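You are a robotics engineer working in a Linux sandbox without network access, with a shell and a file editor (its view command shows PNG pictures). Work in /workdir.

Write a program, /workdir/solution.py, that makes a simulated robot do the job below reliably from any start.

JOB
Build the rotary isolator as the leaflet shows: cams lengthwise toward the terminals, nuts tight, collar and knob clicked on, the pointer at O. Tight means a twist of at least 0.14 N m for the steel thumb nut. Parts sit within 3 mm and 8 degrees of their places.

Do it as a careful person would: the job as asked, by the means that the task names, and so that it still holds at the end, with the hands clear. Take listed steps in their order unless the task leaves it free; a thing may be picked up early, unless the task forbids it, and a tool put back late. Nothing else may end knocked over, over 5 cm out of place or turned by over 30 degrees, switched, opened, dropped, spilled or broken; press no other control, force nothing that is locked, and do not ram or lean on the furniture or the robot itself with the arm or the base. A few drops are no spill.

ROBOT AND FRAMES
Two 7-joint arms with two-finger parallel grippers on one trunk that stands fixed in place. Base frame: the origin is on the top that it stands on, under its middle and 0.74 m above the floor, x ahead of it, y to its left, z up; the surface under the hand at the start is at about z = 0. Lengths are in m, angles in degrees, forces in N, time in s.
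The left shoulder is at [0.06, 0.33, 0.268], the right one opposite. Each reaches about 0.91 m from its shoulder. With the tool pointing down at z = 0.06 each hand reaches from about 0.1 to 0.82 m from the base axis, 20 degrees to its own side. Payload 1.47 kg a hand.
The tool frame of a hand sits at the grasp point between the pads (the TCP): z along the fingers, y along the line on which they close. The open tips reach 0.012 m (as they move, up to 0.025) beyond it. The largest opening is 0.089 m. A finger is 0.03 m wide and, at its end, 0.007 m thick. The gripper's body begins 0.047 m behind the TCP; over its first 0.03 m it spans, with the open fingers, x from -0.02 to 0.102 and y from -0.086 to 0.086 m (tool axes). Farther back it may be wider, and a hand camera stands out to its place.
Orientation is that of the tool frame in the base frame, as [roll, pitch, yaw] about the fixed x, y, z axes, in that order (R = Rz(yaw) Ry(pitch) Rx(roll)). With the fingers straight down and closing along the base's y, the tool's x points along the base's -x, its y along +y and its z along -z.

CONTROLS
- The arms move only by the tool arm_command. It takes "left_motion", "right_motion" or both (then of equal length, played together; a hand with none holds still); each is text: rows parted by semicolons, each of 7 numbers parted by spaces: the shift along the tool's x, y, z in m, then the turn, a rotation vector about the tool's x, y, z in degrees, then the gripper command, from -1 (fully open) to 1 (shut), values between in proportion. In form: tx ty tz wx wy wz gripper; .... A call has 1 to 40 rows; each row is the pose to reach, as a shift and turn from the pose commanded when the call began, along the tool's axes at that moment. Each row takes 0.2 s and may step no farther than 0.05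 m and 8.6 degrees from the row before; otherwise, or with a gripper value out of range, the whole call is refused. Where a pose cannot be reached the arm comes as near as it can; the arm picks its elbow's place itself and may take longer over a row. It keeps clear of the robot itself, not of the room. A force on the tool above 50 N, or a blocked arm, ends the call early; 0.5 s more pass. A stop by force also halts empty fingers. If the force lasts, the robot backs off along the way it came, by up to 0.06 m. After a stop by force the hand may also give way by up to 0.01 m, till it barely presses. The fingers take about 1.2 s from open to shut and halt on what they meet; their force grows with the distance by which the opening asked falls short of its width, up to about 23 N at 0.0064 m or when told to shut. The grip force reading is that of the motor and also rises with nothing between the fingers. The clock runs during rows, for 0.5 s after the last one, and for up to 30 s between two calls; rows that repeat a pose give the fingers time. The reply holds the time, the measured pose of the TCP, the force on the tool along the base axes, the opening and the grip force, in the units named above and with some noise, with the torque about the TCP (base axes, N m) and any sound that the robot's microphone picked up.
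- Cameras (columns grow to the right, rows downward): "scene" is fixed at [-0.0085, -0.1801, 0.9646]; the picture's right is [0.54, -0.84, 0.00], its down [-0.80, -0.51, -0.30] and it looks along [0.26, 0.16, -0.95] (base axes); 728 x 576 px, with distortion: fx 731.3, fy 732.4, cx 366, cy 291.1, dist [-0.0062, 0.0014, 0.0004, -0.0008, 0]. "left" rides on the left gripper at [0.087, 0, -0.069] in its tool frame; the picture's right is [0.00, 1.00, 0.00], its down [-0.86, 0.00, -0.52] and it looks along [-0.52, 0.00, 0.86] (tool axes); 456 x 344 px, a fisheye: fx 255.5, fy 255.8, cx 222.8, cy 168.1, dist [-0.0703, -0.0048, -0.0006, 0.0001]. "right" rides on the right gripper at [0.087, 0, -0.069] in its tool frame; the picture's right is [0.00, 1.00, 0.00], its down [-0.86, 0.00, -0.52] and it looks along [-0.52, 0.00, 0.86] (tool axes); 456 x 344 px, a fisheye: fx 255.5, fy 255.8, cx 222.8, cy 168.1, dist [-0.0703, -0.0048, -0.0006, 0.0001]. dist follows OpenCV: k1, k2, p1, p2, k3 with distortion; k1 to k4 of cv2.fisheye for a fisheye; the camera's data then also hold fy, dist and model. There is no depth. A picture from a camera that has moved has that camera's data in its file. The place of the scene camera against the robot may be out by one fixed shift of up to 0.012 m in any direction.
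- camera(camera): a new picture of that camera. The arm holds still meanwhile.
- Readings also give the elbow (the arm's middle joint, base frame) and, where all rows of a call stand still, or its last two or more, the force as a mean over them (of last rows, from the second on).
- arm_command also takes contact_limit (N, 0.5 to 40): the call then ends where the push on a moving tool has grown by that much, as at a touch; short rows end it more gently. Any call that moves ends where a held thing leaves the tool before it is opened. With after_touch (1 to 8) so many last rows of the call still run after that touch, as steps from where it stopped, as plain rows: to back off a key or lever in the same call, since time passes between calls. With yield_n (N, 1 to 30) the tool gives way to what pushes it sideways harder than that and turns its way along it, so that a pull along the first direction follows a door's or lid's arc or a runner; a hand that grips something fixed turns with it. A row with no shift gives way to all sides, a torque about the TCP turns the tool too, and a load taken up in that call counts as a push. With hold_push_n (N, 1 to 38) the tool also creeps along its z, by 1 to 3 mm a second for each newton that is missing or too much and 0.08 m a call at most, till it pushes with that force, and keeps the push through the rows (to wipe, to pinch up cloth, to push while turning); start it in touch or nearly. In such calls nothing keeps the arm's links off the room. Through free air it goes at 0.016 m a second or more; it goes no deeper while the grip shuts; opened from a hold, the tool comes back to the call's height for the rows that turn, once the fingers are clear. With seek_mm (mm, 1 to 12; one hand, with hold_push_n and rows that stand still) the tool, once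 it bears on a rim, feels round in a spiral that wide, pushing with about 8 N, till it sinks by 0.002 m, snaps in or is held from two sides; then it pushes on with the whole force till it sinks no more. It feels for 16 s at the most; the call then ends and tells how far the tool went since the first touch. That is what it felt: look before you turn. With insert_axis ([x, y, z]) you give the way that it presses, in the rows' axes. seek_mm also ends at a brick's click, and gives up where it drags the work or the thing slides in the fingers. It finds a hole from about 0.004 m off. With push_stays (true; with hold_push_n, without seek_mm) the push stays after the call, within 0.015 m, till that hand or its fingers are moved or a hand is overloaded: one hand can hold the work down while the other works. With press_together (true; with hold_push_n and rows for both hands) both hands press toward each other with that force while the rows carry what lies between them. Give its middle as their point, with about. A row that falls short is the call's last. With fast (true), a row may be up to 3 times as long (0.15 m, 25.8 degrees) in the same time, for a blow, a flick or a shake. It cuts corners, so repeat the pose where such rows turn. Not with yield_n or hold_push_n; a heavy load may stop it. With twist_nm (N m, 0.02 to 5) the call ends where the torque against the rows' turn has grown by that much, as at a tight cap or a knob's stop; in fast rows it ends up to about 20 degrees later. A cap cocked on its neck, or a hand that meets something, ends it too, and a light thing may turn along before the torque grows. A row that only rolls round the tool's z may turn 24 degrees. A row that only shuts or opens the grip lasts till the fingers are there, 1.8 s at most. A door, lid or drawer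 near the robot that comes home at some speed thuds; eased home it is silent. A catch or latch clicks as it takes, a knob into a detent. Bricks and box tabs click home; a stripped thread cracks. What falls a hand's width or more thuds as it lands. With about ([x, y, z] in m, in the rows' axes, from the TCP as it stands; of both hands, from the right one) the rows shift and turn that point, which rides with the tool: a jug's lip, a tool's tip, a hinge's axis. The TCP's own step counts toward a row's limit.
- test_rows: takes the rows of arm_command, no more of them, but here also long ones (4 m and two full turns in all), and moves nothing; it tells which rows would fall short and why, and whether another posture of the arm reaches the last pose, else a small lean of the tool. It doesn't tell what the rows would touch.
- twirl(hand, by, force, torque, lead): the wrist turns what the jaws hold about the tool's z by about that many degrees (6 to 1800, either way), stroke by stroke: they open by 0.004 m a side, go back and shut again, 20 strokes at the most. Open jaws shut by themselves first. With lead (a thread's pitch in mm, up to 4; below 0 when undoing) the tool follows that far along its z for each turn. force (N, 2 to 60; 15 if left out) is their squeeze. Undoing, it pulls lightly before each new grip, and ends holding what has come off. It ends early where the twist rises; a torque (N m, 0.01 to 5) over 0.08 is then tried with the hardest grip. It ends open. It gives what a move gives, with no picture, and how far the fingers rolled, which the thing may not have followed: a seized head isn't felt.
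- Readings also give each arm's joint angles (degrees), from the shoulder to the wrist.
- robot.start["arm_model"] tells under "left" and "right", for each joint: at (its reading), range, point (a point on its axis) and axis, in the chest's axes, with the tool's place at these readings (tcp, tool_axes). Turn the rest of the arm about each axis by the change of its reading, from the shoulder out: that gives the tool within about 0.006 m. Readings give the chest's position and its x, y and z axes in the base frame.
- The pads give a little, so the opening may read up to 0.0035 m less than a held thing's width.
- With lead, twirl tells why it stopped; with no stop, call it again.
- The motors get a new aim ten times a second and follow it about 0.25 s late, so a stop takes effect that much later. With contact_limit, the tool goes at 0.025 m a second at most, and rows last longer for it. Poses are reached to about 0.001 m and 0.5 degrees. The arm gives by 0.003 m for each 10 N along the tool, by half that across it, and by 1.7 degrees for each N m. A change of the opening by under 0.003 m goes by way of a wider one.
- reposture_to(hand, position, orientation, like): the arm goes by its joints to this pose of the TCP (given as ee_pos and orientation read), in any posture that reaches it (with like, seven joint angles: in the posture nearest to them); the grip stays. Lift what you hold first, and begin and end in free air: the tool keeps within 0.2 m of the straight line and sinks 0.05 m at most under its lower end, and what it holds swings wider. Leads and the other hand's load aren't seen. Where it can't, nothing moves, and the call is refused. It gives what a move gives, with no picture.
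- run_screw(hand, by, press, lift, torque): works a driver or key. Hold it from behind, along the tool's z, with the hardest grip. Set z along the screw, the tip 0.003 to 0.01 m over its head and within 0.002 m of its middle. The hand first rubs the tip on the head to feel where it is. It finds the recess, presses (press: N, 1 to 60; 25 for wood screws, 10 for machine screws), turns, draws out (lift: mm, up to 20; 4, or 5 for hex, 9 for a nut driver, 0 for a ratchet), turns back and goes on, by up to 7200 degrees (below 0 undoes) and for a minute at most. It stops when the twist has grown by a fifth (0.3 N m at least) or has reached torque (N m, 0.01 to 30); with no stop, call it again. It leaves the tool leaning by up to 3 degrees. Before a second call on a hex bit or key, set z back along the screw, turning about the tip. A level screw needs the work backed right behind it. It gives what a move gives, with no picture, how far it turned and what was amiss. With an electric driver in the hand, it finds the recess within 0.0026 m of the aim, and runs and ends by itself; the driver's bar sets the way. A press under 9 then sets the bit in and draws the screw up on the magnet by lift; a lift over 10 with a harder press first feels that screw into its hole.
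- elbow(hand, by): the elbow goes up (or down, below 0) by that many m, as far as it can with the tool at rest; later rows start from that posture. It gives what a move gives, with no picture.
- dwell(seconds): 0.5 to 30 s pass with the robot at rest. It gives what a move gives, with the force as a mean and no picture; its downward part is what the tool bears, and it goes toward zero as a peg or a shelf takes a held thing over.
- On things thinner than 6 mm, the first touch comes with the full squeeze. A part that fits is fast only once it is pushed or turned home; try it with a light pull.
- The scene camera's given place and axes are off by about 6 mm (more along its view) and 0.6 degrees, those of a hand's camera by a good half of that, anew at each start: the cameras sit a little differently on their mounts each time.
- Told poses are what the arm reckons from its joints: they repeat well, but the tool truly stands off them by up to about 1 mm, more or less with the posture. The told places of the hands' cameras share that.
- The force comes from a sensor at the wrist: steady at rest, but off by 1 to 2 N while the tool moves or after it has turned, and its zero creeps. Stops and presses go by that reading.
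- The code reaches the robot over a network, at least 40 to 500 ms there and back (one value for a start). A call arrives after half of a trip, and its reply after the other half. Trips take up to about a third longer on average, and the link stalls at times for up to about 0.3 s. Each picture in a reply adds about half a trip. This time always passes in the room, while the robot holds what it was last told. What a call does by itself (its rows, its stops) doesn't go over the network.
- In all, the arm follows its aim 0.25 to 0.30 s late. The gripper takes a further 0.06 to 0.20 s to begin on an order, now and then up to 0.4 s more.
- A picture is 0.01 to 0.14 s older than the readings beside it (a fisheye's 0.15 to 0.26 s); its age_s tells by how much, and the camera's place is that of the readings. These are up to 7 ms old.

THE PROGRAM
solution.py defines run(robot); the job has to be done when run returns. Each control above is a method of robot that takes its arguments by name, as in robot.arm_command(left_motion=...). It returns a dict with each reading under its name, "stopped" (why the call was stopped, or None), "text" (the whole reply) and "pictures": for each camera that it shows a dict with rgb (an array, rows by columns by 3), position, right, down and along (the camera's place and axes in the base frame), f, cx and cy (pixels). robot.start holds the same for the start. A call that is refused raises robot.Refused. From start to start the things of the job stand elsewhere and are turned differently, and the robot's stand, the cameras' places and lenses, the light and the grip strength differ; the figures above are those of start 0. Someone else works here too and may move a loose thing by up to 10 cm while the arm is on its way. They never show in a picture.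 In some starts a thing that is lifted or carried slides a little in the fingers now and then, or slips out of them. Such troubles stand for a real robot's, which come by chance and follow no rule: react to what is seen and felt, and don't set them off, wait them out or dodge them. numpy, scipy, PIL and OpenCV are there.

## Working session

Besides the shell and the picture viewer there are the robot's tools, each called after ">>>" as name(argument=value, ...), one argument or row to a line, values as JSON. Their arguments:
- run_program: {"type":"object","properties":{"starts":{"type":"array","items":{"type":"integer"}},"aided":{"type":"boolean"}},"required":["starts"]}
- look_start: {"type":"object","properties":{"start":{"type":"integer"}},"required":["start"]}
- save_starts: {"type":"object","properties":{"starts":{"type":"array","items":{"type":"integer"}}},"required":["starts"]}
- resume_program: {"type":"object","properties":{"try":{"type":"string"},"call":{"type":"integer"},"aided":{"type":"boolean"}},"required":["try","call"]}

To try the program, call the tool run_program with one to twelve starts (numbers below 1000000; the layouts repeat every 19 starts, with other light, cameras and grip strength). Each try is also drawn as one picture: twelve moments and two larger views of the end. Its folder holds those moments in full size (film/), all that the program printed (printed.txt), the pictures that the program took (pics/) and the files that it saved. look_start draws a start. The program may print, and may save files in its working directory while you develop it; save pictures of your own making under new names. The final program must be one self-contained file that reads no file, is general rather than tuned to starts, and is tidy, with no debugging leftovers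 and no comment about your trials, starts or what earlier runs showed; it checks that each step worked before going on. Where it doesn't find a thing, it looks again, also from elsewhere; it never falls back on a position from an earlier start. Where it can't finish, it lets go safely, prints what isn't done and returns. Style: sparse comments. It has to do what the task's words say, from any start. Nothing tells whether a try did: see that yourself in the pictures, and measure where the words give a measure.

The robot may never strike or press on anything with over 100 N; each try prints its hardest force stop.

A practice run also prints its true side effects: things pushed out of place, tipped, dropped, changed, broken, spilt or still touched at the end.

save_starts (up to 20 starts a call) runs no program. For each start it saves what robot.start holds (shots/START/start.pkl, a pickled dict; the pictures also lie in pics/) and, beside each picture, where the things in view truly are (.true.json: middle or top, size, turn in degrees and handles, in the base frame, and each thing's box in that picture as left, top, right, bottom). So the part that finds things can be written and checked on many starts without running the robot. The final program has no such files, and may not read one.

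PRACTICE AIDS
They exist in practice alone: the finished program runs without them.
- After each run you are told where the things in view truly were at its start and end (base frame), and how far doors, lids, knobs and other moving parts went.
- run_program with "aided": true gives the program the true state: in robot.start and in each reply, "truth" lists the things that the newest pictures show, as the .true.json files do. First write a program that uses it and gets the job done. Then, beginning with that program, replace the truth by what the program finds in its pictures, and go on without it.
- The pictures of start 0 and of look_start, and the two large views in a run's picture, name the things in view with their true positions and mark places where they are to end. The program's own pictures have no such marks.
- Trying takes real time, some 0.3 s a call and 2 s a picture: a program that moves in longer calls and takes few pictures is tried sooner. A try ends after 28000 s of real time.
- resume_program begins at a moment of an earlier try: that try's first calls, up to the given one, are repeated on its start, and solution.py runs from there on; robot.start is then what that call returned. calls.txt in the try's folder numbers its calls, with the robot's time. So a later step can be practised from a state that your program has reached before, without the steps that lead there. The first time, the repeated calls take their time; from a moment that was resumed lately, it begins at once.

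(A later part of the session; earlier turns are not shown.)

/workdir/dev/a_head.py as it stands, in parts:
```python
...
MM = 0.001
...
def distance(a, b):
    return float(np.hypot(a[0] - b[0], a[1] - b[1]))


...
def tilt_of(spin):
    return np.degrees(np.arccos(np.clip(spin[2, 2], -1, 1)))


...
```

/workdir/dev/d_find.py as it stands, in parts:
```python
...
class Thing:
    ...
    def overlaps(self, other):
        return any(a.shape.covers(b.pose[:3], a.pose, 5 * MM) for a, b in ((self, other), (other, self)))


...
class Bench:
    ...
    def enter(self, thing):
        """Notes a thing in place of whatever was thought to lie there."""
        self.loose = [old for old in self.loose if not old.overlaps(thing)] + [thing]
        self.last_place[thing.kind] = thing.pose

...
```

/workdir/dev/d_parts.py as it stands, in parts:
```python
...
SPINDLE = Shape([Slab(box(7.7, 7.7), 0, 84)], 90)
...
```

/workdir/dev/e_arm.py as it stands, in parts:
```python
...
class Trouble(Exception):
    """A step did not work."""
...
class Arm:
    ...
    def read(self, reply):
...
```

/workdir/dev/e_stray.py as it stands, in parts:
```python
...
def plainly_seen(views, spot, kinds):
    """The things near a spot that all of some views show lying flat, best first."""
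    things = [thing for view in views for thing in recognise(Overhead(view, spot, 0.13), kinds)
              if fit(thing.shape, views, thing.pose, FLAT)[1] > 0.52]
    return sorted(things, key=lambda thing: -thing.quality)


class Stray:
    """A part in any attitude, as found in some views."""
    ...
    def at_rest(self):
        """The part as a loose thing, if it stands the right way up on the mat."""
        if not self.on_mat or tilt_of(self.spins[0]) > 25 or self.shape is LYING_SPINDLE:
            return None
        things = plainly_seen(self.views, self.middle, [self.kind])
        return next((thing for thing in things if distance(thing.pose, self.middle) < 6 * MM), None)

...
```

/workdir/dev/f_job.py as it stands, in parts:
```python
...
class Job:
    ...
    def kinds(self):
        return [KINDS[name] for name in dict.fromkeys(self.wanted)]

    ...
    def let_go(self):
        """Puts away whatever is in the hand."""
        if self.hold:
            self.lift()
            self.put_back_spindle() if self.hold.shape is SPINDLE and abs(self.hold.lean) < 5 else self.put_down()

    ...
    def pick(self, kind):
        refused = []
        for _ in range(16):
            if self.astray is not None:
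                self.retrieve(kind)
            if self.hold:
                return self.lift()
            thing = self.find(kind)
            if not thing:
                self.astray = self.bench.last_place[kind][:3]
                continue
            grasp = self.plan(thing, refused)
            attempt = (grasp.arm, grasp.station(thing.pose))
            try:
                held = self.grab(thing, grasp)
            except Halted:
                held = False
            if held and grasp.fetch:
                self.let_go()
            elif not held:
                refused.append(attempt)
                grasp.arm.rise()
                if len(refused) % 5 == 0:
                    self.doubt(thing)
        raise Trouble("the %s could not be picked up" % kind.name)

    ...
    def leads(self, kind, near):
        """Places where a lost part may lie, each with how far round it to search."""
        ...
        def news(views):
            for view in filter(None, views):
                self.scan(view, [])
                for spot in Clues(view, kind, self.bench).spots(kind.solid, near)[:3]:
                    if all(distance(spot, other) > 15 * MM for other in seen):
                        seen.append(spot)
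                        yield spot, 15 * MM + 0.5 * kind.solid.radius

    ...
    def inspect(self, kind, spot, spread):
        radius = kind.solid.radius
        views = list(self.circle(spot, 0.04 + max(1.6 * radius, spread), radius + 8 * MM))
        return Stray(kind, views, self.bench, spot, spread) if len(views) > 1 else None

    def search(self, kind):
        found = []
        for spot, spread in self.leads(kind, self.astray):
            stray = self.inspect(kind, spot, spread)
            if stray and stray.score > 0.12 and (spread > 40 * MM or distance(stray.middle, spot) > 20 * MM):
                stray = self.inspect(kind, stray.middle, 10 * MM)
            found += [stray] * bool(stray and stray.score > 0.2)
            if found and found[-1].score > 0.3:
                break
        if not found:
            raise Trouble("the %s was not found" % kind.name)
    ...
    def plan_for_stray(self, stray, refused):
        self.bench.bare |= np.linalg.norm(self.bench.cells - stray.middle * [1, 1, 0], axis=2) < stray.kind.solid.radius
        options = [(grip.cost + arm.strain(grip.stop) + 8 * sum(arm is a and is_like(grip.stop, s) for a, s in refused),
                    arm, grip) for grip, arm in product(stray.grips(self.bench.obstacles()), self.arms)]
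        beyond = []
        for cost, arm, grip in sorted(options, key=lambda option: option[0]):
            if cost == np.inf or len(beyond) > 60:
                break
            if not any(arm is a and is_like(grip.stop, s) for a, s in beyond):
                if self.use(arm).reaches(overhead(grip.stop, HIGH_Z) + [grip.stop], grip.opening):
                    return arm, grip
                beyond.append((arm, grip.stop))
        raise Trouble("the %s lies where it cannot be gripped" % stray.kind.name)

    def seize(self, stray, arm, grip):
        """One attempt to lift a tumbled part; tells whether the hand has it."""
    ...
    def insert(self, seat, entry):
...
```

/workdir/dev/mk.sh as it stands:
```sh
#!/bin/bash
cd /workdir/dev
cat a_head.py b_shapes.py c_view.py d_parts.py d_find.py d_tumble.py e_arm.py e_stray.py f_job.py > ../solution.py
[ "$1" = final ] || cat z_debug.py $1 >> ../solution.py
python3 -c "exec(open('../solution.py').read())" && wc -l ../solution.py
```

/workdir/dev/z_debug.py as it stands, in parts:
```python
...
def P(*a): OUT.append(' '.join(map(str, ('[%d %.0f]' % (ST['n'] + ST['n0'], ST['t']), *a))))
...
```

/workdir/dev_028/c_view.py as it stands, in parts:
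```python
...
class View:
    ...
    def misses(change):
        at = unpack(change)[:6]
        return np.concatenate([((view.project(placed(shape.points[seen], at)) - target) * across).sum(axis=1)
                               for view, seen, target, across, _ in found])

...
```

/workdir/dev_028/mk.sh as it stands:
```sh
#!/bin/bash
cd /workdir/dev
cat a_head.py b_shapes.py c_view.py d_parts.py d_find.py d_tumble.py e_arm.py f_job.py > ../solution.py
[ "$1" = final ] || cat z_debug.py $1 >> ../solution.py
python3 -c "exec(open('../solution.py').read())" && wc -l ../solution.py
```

```bash
cd /workdir/dev; cat e_arm.py e_stray.py; cat h4.py t25.py util.py
```

```text
# ---------------------------------------------------------------- arms

FULL_GAP = 0.0889
TRAVEL_Z = 0.145
HIGH_Z = 0.23
WRIST_RANGE = 160.0
LEANS = (-65, 25)


class Trouble(Exception):
    """A step did not work."""


class Halted(Trouble):
    """A move through free air did not arrive."""


def tool_axes(heading, lean=0.0):
    """`heading` is the side the hand camera is on; `lean` tips the hand toward it."""
    return turn(heading, 0.0, lean) @ np.diag([1.0, -1.0, -1.0])


def lean_of(axes):
    return np.degrees(np.arctan2(-axes[2, 0], -axes[2, 2]))


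def station(point, heading, z=None, lean=0.0):
    return np.array([point[0], point[1], point[2] if z is None else z, heading, lean])


def raised(stop, z):
    return station(stop, stop[3], z, stop[4])


def is_like(stop, other):
    return distance(stop, other) < 0.015 and abs(wrap(stop[3] - other[3])) < 15 and abs(stop[4] - other[4]) < 10


def overhead(stop, z):
    """The way to a point above a station: the hand only leans back once it is there."""
    return [station(stop, stop[3], z)] * bool(stop[4] < -5) + [raised(stop, z)]


def pad_drop(lean):
    """How far the lower corner of a fingertip hangs below its middle."""
    return 15 * MM * abs(np.sin(np.radians(lean)))


def room(stop, opening, obstacles, closing_to=None):
    """How near the hand comes to any obstacle on its way down to a station."""
    p = (obstacles - stop[:3]) @ tool_axes(*stop[3:])
    tip, pad = finger_reach(closing_to or opening), opening / 2
    blocks = ((-0.016, 0.016, pad + 0.008, tip), (-0.016, 0.016, pad + 0.015, tip - 0.008),
              (-0.018, 0.018, pad + 0.022, tip - 0.035), (-0.022, 0.022, max(pad + 0.045, 0.062), tip - 0.046),
              (-0.04, 0.108, 0.045, -0.046))
    gaps = [np.linalg.norm(np.maximum(0, [np.maximum(back - p[:, 0], p[:, 0] - front), np.abs(p[:, 1]) - side,
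                                          p[:, 2] - end]), axis=0) for back, front, side, end in blocks]
    return float(np.min(gaps, initial=1.0))


class Arm:
    """One arm. Rows count from the commanded pose, so that is kept track of as `aim`."""

    def __init__(self, robot, name):
        self.robot, self.name = robot, name
        self.side = 1 if name == "left" else -1
        self.shoulder = np.add(robot.start["arm_model"][name]["point"][0], robot.start["chest position"])
        self.parked = False
        self.snapped = False
        self.read(robot.start)
        self.opening = self.gap
        self.mount = camera_on_tool(robot.start["pictures"][name], self.at, self.axes)

    def read(self, reply):
        self.reply = reply
        self.at = np.array(reply[self.name + "_ee_pos"], float)
        self.axes = Rotation.from_euler("xyz", reply[self.name + "_orientation"], degrees=True).as_matrix()
        self.gap = reply[self.name + "_finger_gap"]
        self.joints = np.array(reply[self.name + "_joint angles"], float)
        self.force = np.array(reply[self.name + "_ft_force"], float)
        self.aim, self.aim_axes = self.at, self.axes
        for sound in re.findall("snap|click|pop", " ".join(re.findall("heard.*", reply["text"]))):
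            self.snapped = sound != "pop"
        return reply

    @property
    def heading(self):
        return bearing(self.axes[:, 1]) + 90

    @property
    def here(self):
        return station(self.aim, bearing(self.aim_axes[:, 1]) + 90, lean=lean_of(self.aim_axes))

    def outward(self, point):
        return bearing(np.subtract(point[:2], self.shoulder[:2]))

    def wrist(self, stop):
        return wrap(stop[3] - self.outward(stop))

    def strain(self, stop):
        """How awkward a station is for this arm; infinite where it is not worth a try."""
        stretch = distance(stop[:3] + 0.3 * np.sin(np.radians(stop[4])) * unit(stop[3]), self.shoulder)
        across, wrist = -self.side * stop[1], abs(self.wrist(stop))
        if not 0.17 < stretch < 0.72 or across > 0.15 or wrist > WRIST_RANGE:
            return np.inf
        return 10 * max(0, across + 0.03) + wrist / 200 + 60 * max(0, 0.21 - stretch) + 0.3 * self.parked

    def trace(self, path, stride, swing):
        """Stations along a path; it curves round the shoulder and keeps the wrist off its stop."""
        stops = [np.array([distance(s, self.shoulder), self.outward(s), s[2], self.wrist(s), s[4]])
                 for s in (self.here, *path)]
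        steps = []
        for a, b in zip(stops, stops[1:]):
            radial, around, rise, twist, tip = b - a
            length = np.linalg.norm([radial, np.radians(around) * max(a[0], b[0]), rise])
            count = int(max(length / stride, np.hypot(around + twist, tip) / swing)) + 1
            steps += [station(self.shoulder + r * unit(angle), angle + wrist, z, lean)
                      for r, angle, z, wrist, lean in np.linspace(a, b, count + 1)[1:]]
        return steps

    def motion(self, steps, opening):
        grip = np.clip(1 - 2 * opening / FULL_GAP, -1, 1)
        rows = [(*((stop[:3] - self.aim) @ self.aim_axes),
                 *Rotation.from_matrix(self.aim_axes.T @ tool_axes(*stop[3:])).as_rotvec(degrees=True), grip)
                for stop in steps]
        return {self.name + "_motion": ";".join(" ".join("%.5f" % v for v in row) for row in rows)}

    def call(self, control, **arguments):
        self.parked = False
        return self.read(getattr(self.robot, control)(**arguments))

    def play(self, steps, correct=0.0, **options):
        """Runs rows and tells why they stopped. The next rows make up for `correct` of a small miss."""
        stopped = self.call("arm_command", **self.motion(steps, self.opening), **options)["stopped"]
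        if not stopped or "row's line" in stopped:
            miss = self.at - steps[-1][:3]
            kept = (np.abs(miss) < 1.5 * MM) | (np.abs(self.force) > 4)
            kept[2] &= not stopped
            self.aim = self.at - (1 - correct) * miss * kept
            askew = Rotation.from_matrix(self.axes.T @ tool_axes(*steps[-1][3:])).as_rotvec()
            askew *= (1 - correct) * (np.abs(askew) < 0.015)
            self.aim_axes = self.axes @ Rotation.from_rotvec(askew).as_matrix()
        return stopped

    def reaches(self, path, opening):
        if any(abs(self.wrist(stop)) > WRIST_RANGE for stop in path):
            return False
        try:
            return "short" not in self.robot.test_rows(**self.motion(self.trace(path, 0.15, 45.0), opening))["text"]
        except self.robot.Refused:
            return False

    def go(self, *path, opening=None, within=3 * MM):
        """Moves through free air and comes to rest."""
        self.opening = self.opening if opening is None else opening
        for _ in range(3):
            steps = self.trace(path, 0.045, 8.0)
            steps += steps[-1:] * 2
            for first in range(0, len(steps), 40):
                if self.play(steps[first:first + 40], correct=0.5):
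                    raise Halted("the %s hand was stopped on its way" % self.name)
            path = path[-1:]
            if np.linalg.norm(self.at - path[0][:3]) < within:
                return
        if np.linalg.norm(self.at - path[0][:3]) > max(within, 3 * MM):
            raise Halted("the %s hand fell short" % self.name)

    def feel(self, stop, limit, stride=3 * MM):
        """Moves straight to a station, unless the push grows by `limit`; tells whether it did."""
        count = min(40, int(np.linalg.norm(stop[:3] - self.aim) / stride) + 1)
        steps = [station(point, stop[3], lean=stop[4]) for point in np.linspace(self.aim, stop[:3], count + 1)[1:]]
        return bool(self.play(steps, contact_limit=limit))

    def rise(self, z=TRAVEL_Z):
        if self.at[2] < z - 3 * MM:
            self.go(raised(self.here, z), within=10 * MM)
        if self.here[4] < -5:
            self.go(station(self.aim, self.here[3]), within=10 * MM)

    def grip(self, opening):
        self.opening = opening
        self.play([self.here])

    def roll(self, wind, point, step=22.0, **options):
        """Turns the hand till the wrist joint stands at `wind`; tells how far clockwise, and whether it was stopped."""
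        start, before = self.here, self.side * self.joints[6]
        stops = np.linspace(start, station(point, start[3] + wind - before), int(abs(wind - before) / step) + 2)
        stopped = self.play(stops[1:], **options)
        return before - self.side * self.joints[6], bool(stopped)

    def meets_twist(self, torque):
        reply = self.call("twirl", hand=self.name, by=70.0, torque=torque)
        self.opening = self.gap
        return "rose to the torque" in (reply["stopped"] or "")

    def look(self):
        picture = self.robot.camera(camera=self.name)["pictures"][self.name]
        return View(picture, self.at, self.axes, self.gap, self.mount)

    def park(self):
        """Goes out of the other arm's way and takes up the plain, elbow-up posture."""
        if self.parked:
            return
        home = station((self.shoulder[0] + 0.22, self.shoulder[1] + self.side * 0.09, 0.28), -self.side * 70)
        try:
            self.rise()
            if self.at[2] < 0.25:
                self.go(home, within=10 * MM)
        except Halted:
            if self.at[2] < HIGH_Z - 0.02:
                raise
        plain = [-22, -50, 0, 148, 0, 82, -92]
        if np.abs(self.joints - plain).max() > 6:
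            angles = Rotation.from_matrix(tool_axes(home[3])).as_euler("xyz", degrees=True)
            self.call("reposture_to", hand=self.name, position=home[:3].tolist(), orientation=angles.tolist(), like=plain)
        self.parked = True


# ---------------------------------------------------------------- taking hold of a tumbled part

Grip = namedtuple("Grip", "cost stop width opening shape spin")


def columns(points, spot):
    """Obstacles with the space beneath them filled in; sparser away from a spot."""
    points = points[np.linalg.norm(points[:, :2] - spot[:2], axis=1) < 0.3]
    points = np.vstack([points * [1, 1, share] for share in np.linspace(1, 0.08, 12)])
    grain = np.where(np.linalg.norm(points[:, :2] - spot[:2], axis=1) < 0.07, 2.5 * MM, 12 * MM)[:, None]
    return points[np.unique(np.c_[np.rint(points / grain), grain], axis=0, return_index=True)[1]]


def plainly_seen(views, spot, kinds):
    """The things near a spot that all of some views show lying flat, best first."""
    things = [thing for view in views for thing in recognise(Overhead(view, spot, 0.13), kinds)
              if fit(thing.shape, views, thing.pose, FLAT)[1] > 0.52]
    return sorted(things, key=lambda thing: -thing.quality)


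class Stray:
    """A part in any attitude, as found in some views."""

    def __init__(self, kind, views, bench, spot, spread):
        self.kind, self.shape, self.views, self.floor = kind, kind.body, views, Floor(bench, spot)
        clues = [Clues(view, kind, bench) for view in views]
        self.middle, spin, score = locate(kind.solid, clues, self.floor, spot, spread)
        same = 90 if self.shape is LYING_SPINDLE else 180 if len(self.shape.slabs) == 1 else 360
        self.spins = sorted((spin @ turn(0, roll) for roll in range(0, 360, same)), key=tilt_of)
        self.skin = self.shape.skin - kind.solid.middle
        points = self.skin @ spin.T + self.middle
        self.top = points[:, 2].max()
        self.score = score - max(0, np.mean([clue.clutter(points) for clue in clues]) - 0.1)
        self.on_mat = points[:, 2].min() < 3 * MM and self.floor.above(self.floor.heights, points * [1, 1, 0]).min() == 0

    def at_rest(self):
        """The part as a loose thing, if it stands the right way up on the mat."""
        if not self.on_mat or tilt_of(self.spins[0]) > 25 or self.shape is LYING_SPINDLE:
            return None
        things = plainly_seen(self.views, self.middle, [self.kind])
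        return next((thing for thing in things if distance(thing.pose, self.middle) < 6 * MM), None)

    def squared(self, spin, closing):
        """The attitude once jaws have closed along a line, and how far they turned the part."""
        local = closing @ spin
        face = max(np.eye(3) if self.shape.period else (UP, unit(bearing(local))), key=lambda f: abs(f @ local))
        face = spin @ face * np.sign(face @ local)
        angle = np.arccos(min(1, face @ closing))
        return Rotation.from_rotvec(np.cross(face, closing) / np.sinc(angle / np.pi)).as_matrix() @ spin, np.degrees(angle)

    def righting_grips(self, heading, lean):
        """Grips with the hand in one attitude; they cost the less, the more upright the part can then be set down."""
        axes, outcomes = tool_axes(heading, lean), []
        for spin in self.spins:
            spin, askew = self.squared(spin, axes[:, 1])
            final = np.clip(lean_of(spin.T @ axes), *LEANS)
            outcomes.append((tilt_of(tool_axes(0, final) @ axes.T @ spin), askew, final, spin))
        tilt, askew, final, spin = min(outcomes, key=lambda outcome: outcome[0] + 0.1 * abs(outcome[2]))
        lying, gripped, down = self.skin @ self.spins[0].T @ axes, self.skin @ spin.T @ axes, -tool_axes(0, final)[2]
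        for shift, rise in product((0, 8, -8, 20, -20, 31, -31), (-12, -6, 0, 6)):
            tip = self.middle + shift * MM * unit(heading) + rise * MM * UP
            tip[2] = max(tip[2], 1.5 * MM + pad_drop(lean))
            p, q = (points - (tip - self.middle) @ axes for points in (gripped, lying))
            between = p[(np.abs(p[:, 0]) < 15 * MM) & (p[:, 2] < 0) & (p[:, 2] > -30 * MM)]
            passed = q[np.abs(q[:, 0]) < 17 * MM + 4 * pad_drop(lean)]
            if len(between) < 4 or len(passed) < 4:
                continue
            contacts = [between[y > y.max() - 0.7 * MM].mean(axis=0) for y in (between[:, 1], -between[:, 1])]
            purchase = min(min(15 * MM - abs(c[0]), -c[2]) for c in contacts)
            width, opening = np.ptp(between[:, 1]), 2 * np.abs(passed[:, 1]).max() + 9 * MM
            if purchase > 1.2 * MM and width < opening - 4 * MM and opening < FULL_GAP:
                fall = max(0, pad_drop(final) - (p @ down).max())
                topples = np.interp(tilt, (0, 20, 40, 55, 100, 120, 180), (0, 2, 7, 18, 22, 30, 36))
                cost = (topples + askew / 3 + abs(lean) / 30 + abs(final) / 60 + 1200 * max(0, 5 * MM - purchase)
                        + 300 * fall + 60 * abs(shift) * MM + 150 * (opening - width))
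                stop = station(tip - finger_reach(width) * axes[:, 2], heading, lean=lean)
                yield Grip(cost, stop, width, opening, self.shape, spin)

    def raising_grips(self):
        """Grips on a spindle that lies level, from which a quarter turn of the hand stands it up."""
        width = LYING_SPINDLE.height
        for flip, lean, shift in product((0, 180), LEANS, (18, 30)):
            heading = bearing(self.spins[0][:, 0]) + flip
            top = np.sign(lean) * unit(heading)
            tip = self.middle * [1, 1, 0] + shift * MM * top + (1.5 * MM + pad_drop(lean)) * UP
            stop = station(tip - finger_reach(width) * tool_axes(heading, lean)[:, 2], heading, lean=lean)
            yield Grip(shift / 10 - 8, stop, width, width + 12 * MM, SPINDLE, turn(bearing(top), 0, 89.9))

    def grips(self, obstacles):
        """All grips that leave the hand room."""
        grips = []
        if self.shape is LYING_SPINDLE and self.on_mat and self.top < 12 * MM:
            self.middle[2] = LYING_SPINDLE.height / 2
            grips += self.raising_grips()
        for by, lean in product(range(0, 360, 10), (LEANS[0], -45, -20, 0, 12, LEANS[1])):
            grips += sorted(self.righting_grips(bearing(self.spins[0][:, 2]) + by, lean), key=lambda g: g.cost)[:8]
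        obstacles = columns(np.vstack([obstacles, self.floor.tops()]), self.middle)
        for grip in grips:
            spare = room(grip.stop, grip.opening, obstacles, grip.width)
            if spare > 0.5 * MM:
                yield grip._replace(cost=grip.cost + 1000 * max(0, 6 * MM - spare),
                                    opening=min(FULL_GAP, grip.opening + np.clip(spare - 2 * MM, 0, 8 * MM)))



# ---- harness: let each part fall once on its way, in the real build (BUILD) or without fitting it
BUILD, ODDS = False, 1.0
def fall(job, rng, stop):
    hold = job.hold; arm = hold.arm
    steps = arm.trace(overhead(stop, hold.travel_z()), 0.045, 8.0); steps += steps[-1:] * 3
    k = min(int(rng.integers(0, len(steps) - 3)), 30)
    key = arm.name + '_motion'
    text = ';'.join(([arm.motion(steps[:k], 0)[key]] if k else []) + [arm.motion(steps[k:k + 3], hold.gap + 0.03)[key]])
    arm.call('arm_command', **{key: text})
    P('FALL', hold.kind.name, 'row', k, 'of', len(steps) - 3)
    job.lose(hold)
def _insert(job, seat, entry, f=Job.insert):
    if ST.get('step') != len(job.wanted):
        ST['step'] = len(job.wanted)
        rng = np.random.default_rng(int(1e6 * abs(job.arms[0].mount[0])) + len(job.wanted))
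        if rng.random() < ODDS: fall(job, rng, job.hold.station(seat))
    if BUILD or job.hold.shape is SPINDLE: return f(job, seat, entry)
    job.let_go(); raise StopIteration
Job.insert = _insert
def _build(job):
    job.survey()
    order = [0, 9, 12, 1, 8, 11, 10, 2, 3, 7]
    for i in order:
        name = STEPS[i][0]
        try: job.fit_part(*STEPS[i]); print('OK', name)
        except StopIteration: print('OK', name)
        except (Trouble, job.robot.Refused) as e:
            print('FAILED', name, e)
            job.clear_hands(); job.hold = job.astray = None
        job.wanted.append(name)
if not BUILD: Job.build = _build
from util import *
import sys,time,glob
g={}; exec(src('a_head','b_shapes','c_view','d_parts','d_find','d_tumble','e_arm','e_stray'),g); globals().update(g)
np.set_printoptions(suppress=True,precision=1,linewidth=200)
NAMES={'WAFER':'grey wafer','CAM':'cam','PLATE':'top plate','BUSH':'bush','NUT':'nut','COLLAR':'collar','KNOB':'knob','SPINDLE_IN_STAND':'spindle'}
def groups(run):
    out={}
    for l in load(run):
        if 'found' in l: out.setdefault((l['found'][2],),[]).append(l)
    return [(run,ls) for ls in out.values()]
def bench_of(l):
    b=Bench(); b.bare=np.unpackbits(l['bare'])[:b.bare.size].reshape(b.bare.shape)>0
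    for n,p in l['known']:
        if p[2]==0 and n in NAMES: b.loose.append(Thing(KINDS[NAMES[n]],p,2))
        else: b.fixed.append((g[n],p))
    return b
def one(a):
    run,ls=a; l=ls[-1]; k=KINDS[l['name']]; b=bench_of(l); views=[mkview(g,x) for x in ls]
    T=[t for x in ls for t in x['truth'] if k.name.split()[0] in t['name'] and k.name.split()[-1] in t['name']]
    seen=plainly_seen(views,l['spot'],[x for x in KINDS.values() if x is not k and x.name not in('base','spindle')])
    odd=[t.kind.name for t in seen if not any(t.kind.name.split()[0] in u['name'] and distance(u['centre'],t.pose)<.004 and u['tilt']%180<3 for x in ls for u in x['truth'])]
    for t in seen[::-1]: b.enter(t)
    s=Stray(k,views,b,l['spot'],l['spread'])
    d=min([np.linalg.norm(s.middle-t['centre']) for t in T]+[9])
    return '%s:%-4d %-11s was %.2f now %.2f %s err %.0f %s'%(run[4:],l['n'],k.name,l['found'][2],s.score,'true ' if d<.006 else 'FALSE',d*1000,odd or '')
if __name__=='__main__':
    from multiprocessing import Pool
    G=[x for r in sys.argv[1:] for x in groups(r)]
    G=[x for x in G if 0.1<x[1][0]['found'][2]<0.9]
    with Pool(2) as P: res=P.map(one,G,chunksize=4)
    for r in sorted(res,key=lambda r:(('FALSE' in r),r.split('now')[1])): print(r)
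import pickle, numpy as np, cv2, os
D=os.path.dirname(os.path.abspath(__file__))
def src(*names): return ''.join(open(f'{D}/{n}.py').read() for n in names)
def overlay(g, view, shape, pose, others=(), z=5, half=None, flip=True):
    P=g['placed'](shape.points,np.array(pose,float)); uv=view.project(P); seen=view.visible(shape,np.array(pose,float),shape.points,others)
    c=(uv.min(0)+uv.max(0))/2; half=half or int((uv.max(0)-uv.min(0)).max()/2+8)
    S=400; z=S/(2*half)
    M=np.array([[z,0,S/2-z*c[0]],[0,z,S/2-z*c[1]]])
    if flip: M=np.array([[-z,0,S/2+z*c[0]],[0,-z,S/2+z*c[1]]])
    im=cv2.warpAffine(np.ascontiguousarray(view.lens['rgb'][...,::-1]),M,(S,S),flags=cv2.INTER_CUBIC)
    for p in uv[seen]: cv2.circle(im,tuple(np.int32(16*(M@[*p,1]))),14,(255,255,0),-1,cv2.LINE_AA,4)
    return im
def sheet(ims,n=5,name='a',S=400):
    ims=[cv2.resize(i,(S,S),interpolation=cv2.INTER_AREA) for i in ims]
    while len(ims)%n: ims.append(np.zeros_like(ims[0]))
    cv2.imwrite(f'{D}/../v/{name}.png',np.vstack([np.hstack(ims[i:i+n]) for i in range(0,len(ims),n)]))
def load(run): return pickle.load(open(f'{D}/../runs/{run}/log.pkl','rb'))
def mkview(g,l,mount=None):
    m=l['mount'] if mount is None else mount
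    if not l.get('v'):
        R=g['Rotation']; c=g['camera_on_tool'](l['pic'],l['at'],l['axes']); A=R.from_rotvec(c[3:])
        m=np.r_[c[:3]+A.apply(m[:3]),(A*R.from_rotvec(m[3:])).as_rotvec()]
    return g['View'](l['pic'],l['at'],l['axes'],l['gap'],m)
def raw(l): return np.ascontiguousarray(l['pic']['rgb'][::-1,::-1,::-1])
```

```bash
cd /workdir/dev; cat z_debug.py; ls /workdir /workdir/runs 2>/dev/null | head -100; df -h /workdir
```

```text
# ======== development instrumentation
import pickle as _pk, traceback as _tb, sys as _sys, time as _time
np.set_printoptions(suppress=True, precision=1, linewidth=200)
LOG, SNAPS, OUT = [], [], []
ST = dict(n=0, t=0.0, truth=None, job=None, tag='', n0=0)
_print = print
def P(*a): OUT.append(' '.join(map(str, ('[%d %.0f]' % (ST['n'] + ST['n0'], ST['t']), *a))))
def print(*a): P('PRINT', *a); _print(*a)
class Spy:
    def __init__(self, robot): self._r = robot; self.start = robot.start; self.Refused = robot.Refused
    def __getattr__(self, name):
        def f(**k):
            try: r = getattr(self._r, name)(**k)
            except self._r.Refused as e:
                P('REFUSED', name, str(e)[:200]); raise
            finally: ST['n'] += 1
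            ST['t'] = r.get('time_s', ST['t'])
            if r.get('truth'): ST['truth'] = r['truth']
            if name != 'test_rows':
                extra = [l for l in r['text'].split('\n') if l.strip() and not any(l.startswith(p) for p in ('time_s', 'left_', 'right_', 'chest', 'stopped')) and 'joints allow' not in l]
                opts = {a: round(float(b), 3) for a, b in k.items() if a in ('contact_limit', 'by', 'torque', 'twist_nm')}
                if name != 'camera' and (extra or r.get('stopped') or name == 'twirl' or 'twist_nm' in k):
                    h = k.get('hand') or ('left' if 'left_motion' in k else 'right')
                    hold = ST['job'].hold if ST['job'] else None
                    if 'left the tool' in (r.get('stopped') or ''): ST['drop'] = ST['n']
                    P(name[:5], opts, 'at', np.array(r[h + '_ee_pos']) * 1000, ('part z %.1f' % (1000 * (r[h + '_ee_pos'][2] - hold.offset[2] - hold.slide)) if hold else ''), 'F', r[h + '_ft_force'], 'gap', r[h + '_finger_gap'], 'J7', r[h + '_joint angles'][6], 'Tz', r[h + '_torque'][2], '|', (r.get('stopped') or '-').replace('the force on the tool changed by as much as was asked', 'TOUCH').replace('the commanded pose now lies on the row\'s line, as far along as the tool got', 'line').replace('the twist at the wrist rose to the torque asked for', 'TORQUE'), '|', ' / '.join(extra)[:300])
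            return r
        return f
_look0 = Arm.look
def _look(self):
    v = _look0(self)
    j = ST['job']; h = j.hold
    LOG.append(dict(tag=_sys._getframe(1).f_code.co_name, step=len(STEPS) - len(j.wanted), arm=self.name, pic=v.lens, at=self.at, axes=self.axes, gap=self.gap, mount=self.mount.copy(), truth=ST['truth'], t=ST['t'], n=ST['n'] + ST['n0'],
                    hold=h.pose() if h else None, v=2, base=j.base.get(self)))
    if ST['n'] - ST.get('drop', -99) < 8: P('AFTER DROP', _true(j.wanted[0], np.r_[self.at[:2], 0]))
    return v
Arm.look = _look
def _true(name, pose):
    T = [t for t in ST['truth'] or [] if name.split()[0] in t['name'] and name.split()[-1] in t['name']]
    if not T: return ''
    t = min(T, key=lambda t: np.linalg.norm(np.subtract(t['centre'], pose[:3])))
    return 'truth %s z%s yaw %s tilt %s' % (np.array(t['centre'][:2]) * 1000, t.get('foot_top_z'), t.get('yaw'), t.get('tilt'))
def _wrap(cls, name, after=None, before=None):
    f = getattr(cls, name)
    def g(self, *a, **k):
        if before: before(self, *a, **k)
        r = f(self, *a, **k)
        if after: after(self, r, *a, **k)
        return r
    setattr(cls, name, g)
def _pp(p): return '%s %s' % (np.array(p[:3]) * 1000, np.array(p[3:]).round(1))
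def _shape_name(shape): return next(n for n, v in globals().items() if v is shape)
def _snap(s, *a):
    b = s.bench
    SNAPS.append(_pk.dumps(dict(n=ST['n'] + ST['n0'], wanted=list(s.wanted), base={a.name: p for a, p in s.base.items()},
        arms={a.name: {k: v for k, v in vars(a).items() if k != 'robot' and k != 'reply'} for a in s.arms}, replies={a.name: {k: v for k, v in a.reply.items() if k not in ('pictures', 'truth')} for a in s.arms},
        loose=[(t.kind.name, t.pose, t.quality) for t in b.loose], fixed=[(_shape_name(sh), p) for sh, p in b.fixed],
        last={k.name: p for k, p in b.last_place.items()}, bare=np.packbits(b.bare))))
    P('======== step', len(STEPS) - len(s.wanted), a[0])
_wrap(Job, 'fit_part', None, _snap)
_wrap(Job, 'calibrate', lambda s, r, arm, rough: P('base', arm.name, _pp(r), 'mount', arm.mount * 1000))
_wrap(Job, 'survey', lambda s, r: P('loose', '; '.join('%s %.0f,%.0f,%.0f q%.2f' % (t.kind.name, *(t.pose[:2] * 1000), t.pose[3], t.quality) for t in s.bench.loose)))
_wrap(Job, 'plan', lambda s, g, t, ref: P('plan', t.kind.name, g.arm.name, g.grip, 'lean', g.lean, _pp(g.station(t.pose)), 'room %.0f' % (1000 * room(g.station(t.pose), g.opening, s.bench.obstacles(but=t))), 'FETCH' * g.fetch))
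_wrap(Job, 'grab', lambda s, g, t, gr: g or P('GRAB FAILED', t.kind.name, 'z %.0f' % (1000 * gr.arm.at[2]), _pp(t.pose), _true(t.kind.name, t.pose)))
_wrap(Job, 'take', lambda s, r, g, t, p: P('take', t.kind.name, _pp(p), 'gap', g.arm.gap, 'offset', s.hold.offset * 1000, _true(t.kind.name, p)))
_wrap(Job, 'view_from', None, lambda s, arm, l: len(s.base) > 1 and P('SEARCH', arm.name, l))
_wrap(Job, 'release', None, lambda s, arm, *a: s.hold and P('release', s.hold.kind.name, _pp(s.hold.pose()), 'F', arm.force))
_wrap(Hold, 'watch', lambda s, r, *a: P('watch', r, 'slide %.1f' % (1000 * s.slide), 'z %.1f' % (1000 * s.pose()[2]), _true(s.kind.name, s.pose())))
_wrap(Halted, '__init__', None, lambda s, *a: P('HALTED', a))
_fit = fit
def fit(shape, views, pose, *a, **k):
    r = _fit(shape, views, pose, *a, **k)
    who = _sys._getframe(1).f_code.co_name
    if who in ('is_seated', 'fit_with_mount', 'confirm', 'memorise') or who == 'watch' and a[0][0]:
        j = ST['job']
        P('fit', who, 'd', _pp(r[0] - pose), 'score %.2f' % r[1], ('expected ' + _pp(pose) + _true(j.wanted[0], pose)) if who != 'fit_with_mount' else '')
    return r
_init = Job.__init__
def _job_init(self, robot): ST['job'] = self; self.hold = None; _init(self, robot)
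Job.__init__ = _job_init
_run = run
def run(robot):
    t0 = _time.time()
    try: _run(Spy(robot))
    except Exception: print(_tb.format_exc())
    finally:
        P('end; real %.0f s, %d pictures' % (_time.time() - t0, len(LOG)))
        _pk.dump(LOG, open('log.pkl', 'wb')); _pk.dump(SNAPS, open('snaps.pkl', 'wb')); open('out.txt', 'w').write('\n'.join(OUT) + '\n')
def _tt(name, p):
    T = [t for t in ST['truth'] or [] if name.split()[0] in t['name'] and name.split()[-1] in t['name']]
    t = min(T, key=lambda t: np.linalg.norm(np.subtract(t['centre'], p[:3])), default=None)
    return 'truth none' if not t else 'truth d %s tilt %s' % ((np.array(t['centre']) - p[:3]) * 1000, t.get('tilt'))
def _insp(s, r, kind, spot, spread):
    P('INSPECT', kind.name, spot * 1000, 'spread %.0f' % (1000 * spread), '->', r and '%s tilt %.0f score %.2f mat %d views %d z %s' % (r.middle * 1000, tilt_of(r.spins[0]), r.score, r.on_mat, len(r.views), [int(1000 * v.tool_at[2]) for v in r.views]), _tt(kind.name, r.middle if r else spot))
    if r:
        for l in LOG[-len(r.views):]: l.update(tag='inspect', name=kind.name, spot=spot, spread=spread, found=(r.middle.copy(), r.spins[0], r.score), known=[(_shape_name(sh), p) for sh, p in s.bench.known()], bare=np.packbits(s.bench.bare))
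_wrap(Job, 'inspect', _insp)
_wrap(Stray, 'at_rest', lambda s, r: r and P('AT REST', _pp(r.pose)))
_wrap(Job, 'plan_for_stray', lambda s, r, *a: P('STRAY PLAN', r[0].name, 'cost %.1f' % r[1].cost, _pp(r[1].stop), 'wrist %.0f' % r[0].wrist(r[1].stop), 'w %.0f o %.0f' % (1000 * r[1].width, 1000 * r[1].opening), _shape_name(r[1].shape)))
_wrap(Job, 'seize', lambda s, r, st, arm, g: P('SEIZE', r, 'gap', arm.gap, s.hold and 'upright lean %.0f' % s.hold.lean, 'J', arm.joints))
_wrap(Job, 'set_on_mat', None, lambda s, path, stop, spot: P('SET ON MAT', _pp(stop), 'wrist %.0f' % s.hold.arm.wrist(stop)))
_wrap(Job, 'doubt', None, lambda s, t: P('DOUBT', t.kind.name))
/workdir:
dev
dev_019
dev_028
pics
runs
shots
solution.py
start0
v

/workdir/runs:
002_start0
003_start0
004_start0
005_start0
006_start0
007_start0
008_start0
009_start19
009_start20
009_start21
009_start22
009_start23
009_start24
010_start5
011_start5
012_start19
013_start14
013_start8
014_start8
015_start14
015_start8
016_start14
017_start14
018_start1
018_start2
018_start3
018_start4
018_start6
018_start7
019_start0
019_start10
019_start11
019_start12
019_start13
019_start15
019_start5
019_start9
020_start12
021_start9
022_start12
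023_start9
024_start12
025_start0
025_start10
025_start11
025_start5
025_start9
026_start0
027_start1
027_start12
027_start16
027_start17
027_start18
027_start2
027_start3
027_start9
028_start0
028_start10
028_start14
028_start17
028_start2
028_start4
028_start7
029_start0
029_start12
029_start16
029_start3
Filesystem      Size  Used Avail Use% Mounted on
/dev/vda        252G  4.8G   77G   6% /
```

```bash
cd /workdir/dev; cat ed.py; cat > /tmp/e1.py <<'EOF'
import sys; sys.path.insert(0,'/workdir/dev')
s=open('f_job.py').read()
def sub(a,b):
    global s
    assert s.count(a)==1,(s.count(a),a)
    s=s.replace(a,b)
sub('''                    if all(distance(spot, other) > 15 * MM for other in seen):
''','''                    afar = np.hypot(*spot[:2]) > 0.1 and all(distance(spot, arm.shoulder) > 0.1 for arm in self.arms)
                    if afar and all(distance(spot, other) > 15 * MM for other in seen):
''')
sub('''        return Stray(kind, views, self.bench, spot, spread) if len(views) > 1 else None

    def search(self, kind):
        found = []
        for spot, spread in self.leads(kind, self.astray):
            stray = self.inspect(kind, spot, spread)
            if stray and stray.score > 0.12 and (spread > 40 * MM or distance(stray.middle, spot) > 20 * MM):
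                stray = self.inspect(kind, stray.middle, 10 * MM)
            found += [stray] * bool(stray and stray.score > 0.2)
            if found and found[-1].score > 0.3:
                break
''','''        if len(views) < 2:
            return None
        for thing in plainly_seen(views, spot, [other for other in self.kinds() if other is not kind])[::-1]:
            self.bench.enter(thing)
        return Stray(kind, views, self.bench, spot, spread)

    def search(self, kind, misses):
        """The likeliest sighting of a lost part; one counts the less, the more grips have missed there."""
        found = []
        for spot, spread in self.leads(kind, self.astray):
            stray = self.inspect(kind, spot, spread)
            if stray and stray.match > 0.12 and (spread > 40 * MM or distance(stray.middle, spot) > 20 * MM):
                stray = self.inspect(kind, stray.middle, 10 * MM)
            if stray and stray.match > 0.22:
                stray.score -= 0.1 * sum(distance(stray.middle, miss) < 8 * MM for miss in misses)
                found.append(stray)
                if stray.score > 0.3:
                    break
''')
sub('''                beyond.append((arm, grip.stop))
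        raise Trouble("the %s lies where it cannot be gripped" % stray.kind.name)
''','''                beyond.append((arm, grip.stop))
        return None, None
''')
sub('''        refused = []
        for _ in range(10):
            stray = self.search(kind)
            self.astray, thing = stray.middle, stray.at_rest()
            if thing:
                self.bench.loose = [other for other in self.bench.loose if other.kind is not kind or not thing.overlaps(other)]
                self.bench.loose.append(thing)
                self.bench.last_place[kind], self.astray = thing.pose, None
                return
            arm, grip = self.plan_for_stray(stray, refused)
            refused.append((arm, grip.stop))
            if self.seize(stray, arm, grip):
                if grip.shape is SPINDLE:
                    return
                self.let_go()
        raise Trouble("the %s could not be set upright" % kind.name)
''','''        refused, misses = [], []
        while len(refused) < 12 and len(misses) < 9:
            stray = self.search(kind, misses)
            self.astray, thing = stray.middle, stray.at_rest()
            if thing:
                self.astray = None
                return self.bench.enter(thing)
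            arm, grip = self.plan_for_stray(stray, refused)
            if not grip:
                misses += [stray.middle] * 3
                continue
            refused.append((arm, grip.stop))
            if not self.seize(stray, arm, grip):
                misses.append(stray.middle)
            elif grip.shape is SPINDLE:
                return
            else:
                self.let_go()
        raise Trouble("the %s could not be gripped and set upright" % kind.name)
''')
open('f_job.py','w').write(s)
s=open('e_stray.py').read()
sub("self.middle, spin, score = locate","self.middle, spin, self.match = locate")
sub("self.score = score - max","self.score = self.match - max")
open('e_stray.py','w').write(s)
s=open('z_debug.py').read()
sub("lambda s, r, *a: P('STRAY PLAN',","lambda s, r, *a: P('STRAY PLAN none') if not r[0] else P('STRAY PLAN',")
sub("'%s tilt %.0f score %.2f mat","'%s tilt %.0f match %.2f score %.2f mat")
sub("tilt_of(r.spins[0]), r.score, r.on_mat","tilt_of(r.spins[0]), r.match, r.score, r.on_mat")
open('z_debug.py','w').write(s)
EOF
python3 /tmp/e1.py; ./mk.sh; grep -n "767\|76[0-9] " ../runs/029_start3/out.txt | head; cat t23.py
```

```text
def sub(f, a, b):
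    s = open(f).read(); assert s.count(a) == 1, (f, a, s.count(a)); open(f, 'w').write(s.replace(a, b))
def between(f, a, b, new):
    s = open(f).read(); assert s.count(a) == 1, (f, a, s.count(a)); i = s.index(a); j = s.index(b, i); open(f, 'w').write(s[:i] + new + s[j:])
1847 ../solution.py
201:[767 1262] INSPECT top plate [389.4 137.3  10. ] spread 39 -> [385.2 139.6   6.7] tilt 6 score 1.05 mat 0 views 3 z [166, 165, 165] truth d [-0.2 -0.6 -0.7] tilt 5
202:[768 1262] STRAY PLAN left cost 20.6 [385.2 139.6  16.7] [41.2  0. ] wrist 72 w 94 o 82 PLATE
from util import *
import sys,time
g={}; exec(src('a_head','b_shapes','c_view','d_parts','d_find','d_tumble','e_arm','e_stray'),g); globals().update(g)
np.set_printoptions(suppress=True,precision=1,linewidth=200)
C=pickle.load(open('cases.pkl','rb'))
def bench_of(c):
    b=Bench(); l=c['lost']; b.bare=np.unpackbits(l['bare'])[:b.bare.size].reshape(b.bare.shape)>0
    b.fixed=[(g[n],p) for n,p in l['known'] if not (n=='WAFER' and not any('wafer' in t['name'] and distance(t['centre'],p)<.01 for v in [l]+c['views'] for t in v['truth']))]
    return b
def one(i):
    c=C[i]; k=KINDS[c['name']]; t=c['t']; b=bench_of(c); t0=time.time()
    views=[mkview(g,l) for l in c['views']]
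    s=Stray(k,views,b,np.array(t['centre'])+[.008,-.008,0],.02); t1=time.time()
    r=s.at_rest(); 
    txt='%2d %-11s true tilt %3d foot %2.0f | tilt %3.0f sc %.2f err %2.0f mat %d lvl %d '%(i,c['name'],t['tilt'],t['foot_top_z'][0]*1000,tilt_of(s.spins[0]),s.score,1000*np.linalg.norm(s.middle-t['centre']),s.on_mat,s.level)
    if r: return txt+'REST %.2f'%fit(s.shape,views,r.pose,FLAT)[1]
    b.bare|=np.linalg.norm(b.cells-s.middle*[1,1,0],axis=2)<k.solid.radius+.012
    G=sorted(s.grips(b.obstacles()),key=lambda x:x[0])
    if not G: return txt+'NO GRIP'
    cost,stop,w,o,spin=G[0]; ax=tool_axes(*stop[3:]); fin=np.clip(lean_of(spin.T@ax),*LEANS)
    return txt+'n %4d cost %4.1f lean %3.0f>%3.0f left %3.0f w %.0f o %.0f tip %s (%.0f s)'%(len(G),cost,stop[4],fin,tilt_of(tool_axes(0,fin)@ax.T@spin),w*1000,o*1000,1000*(stop[:3]+finger_reach(w)*ax[:,2]-s.middle)@turn(stop[3]),time.time()-t1)
if __name__=='__main__':
    from multiprocessing import Pool
    ids=[int(a) for a in sys.argv[1:]] or sorted(range(len(C)),key=lambda i:C[i]['name'])
    with Pool(2) as P: res=P.map(one,ids,chunksize=max(1,len(ids)//8))
    for r in res: print(r)
```

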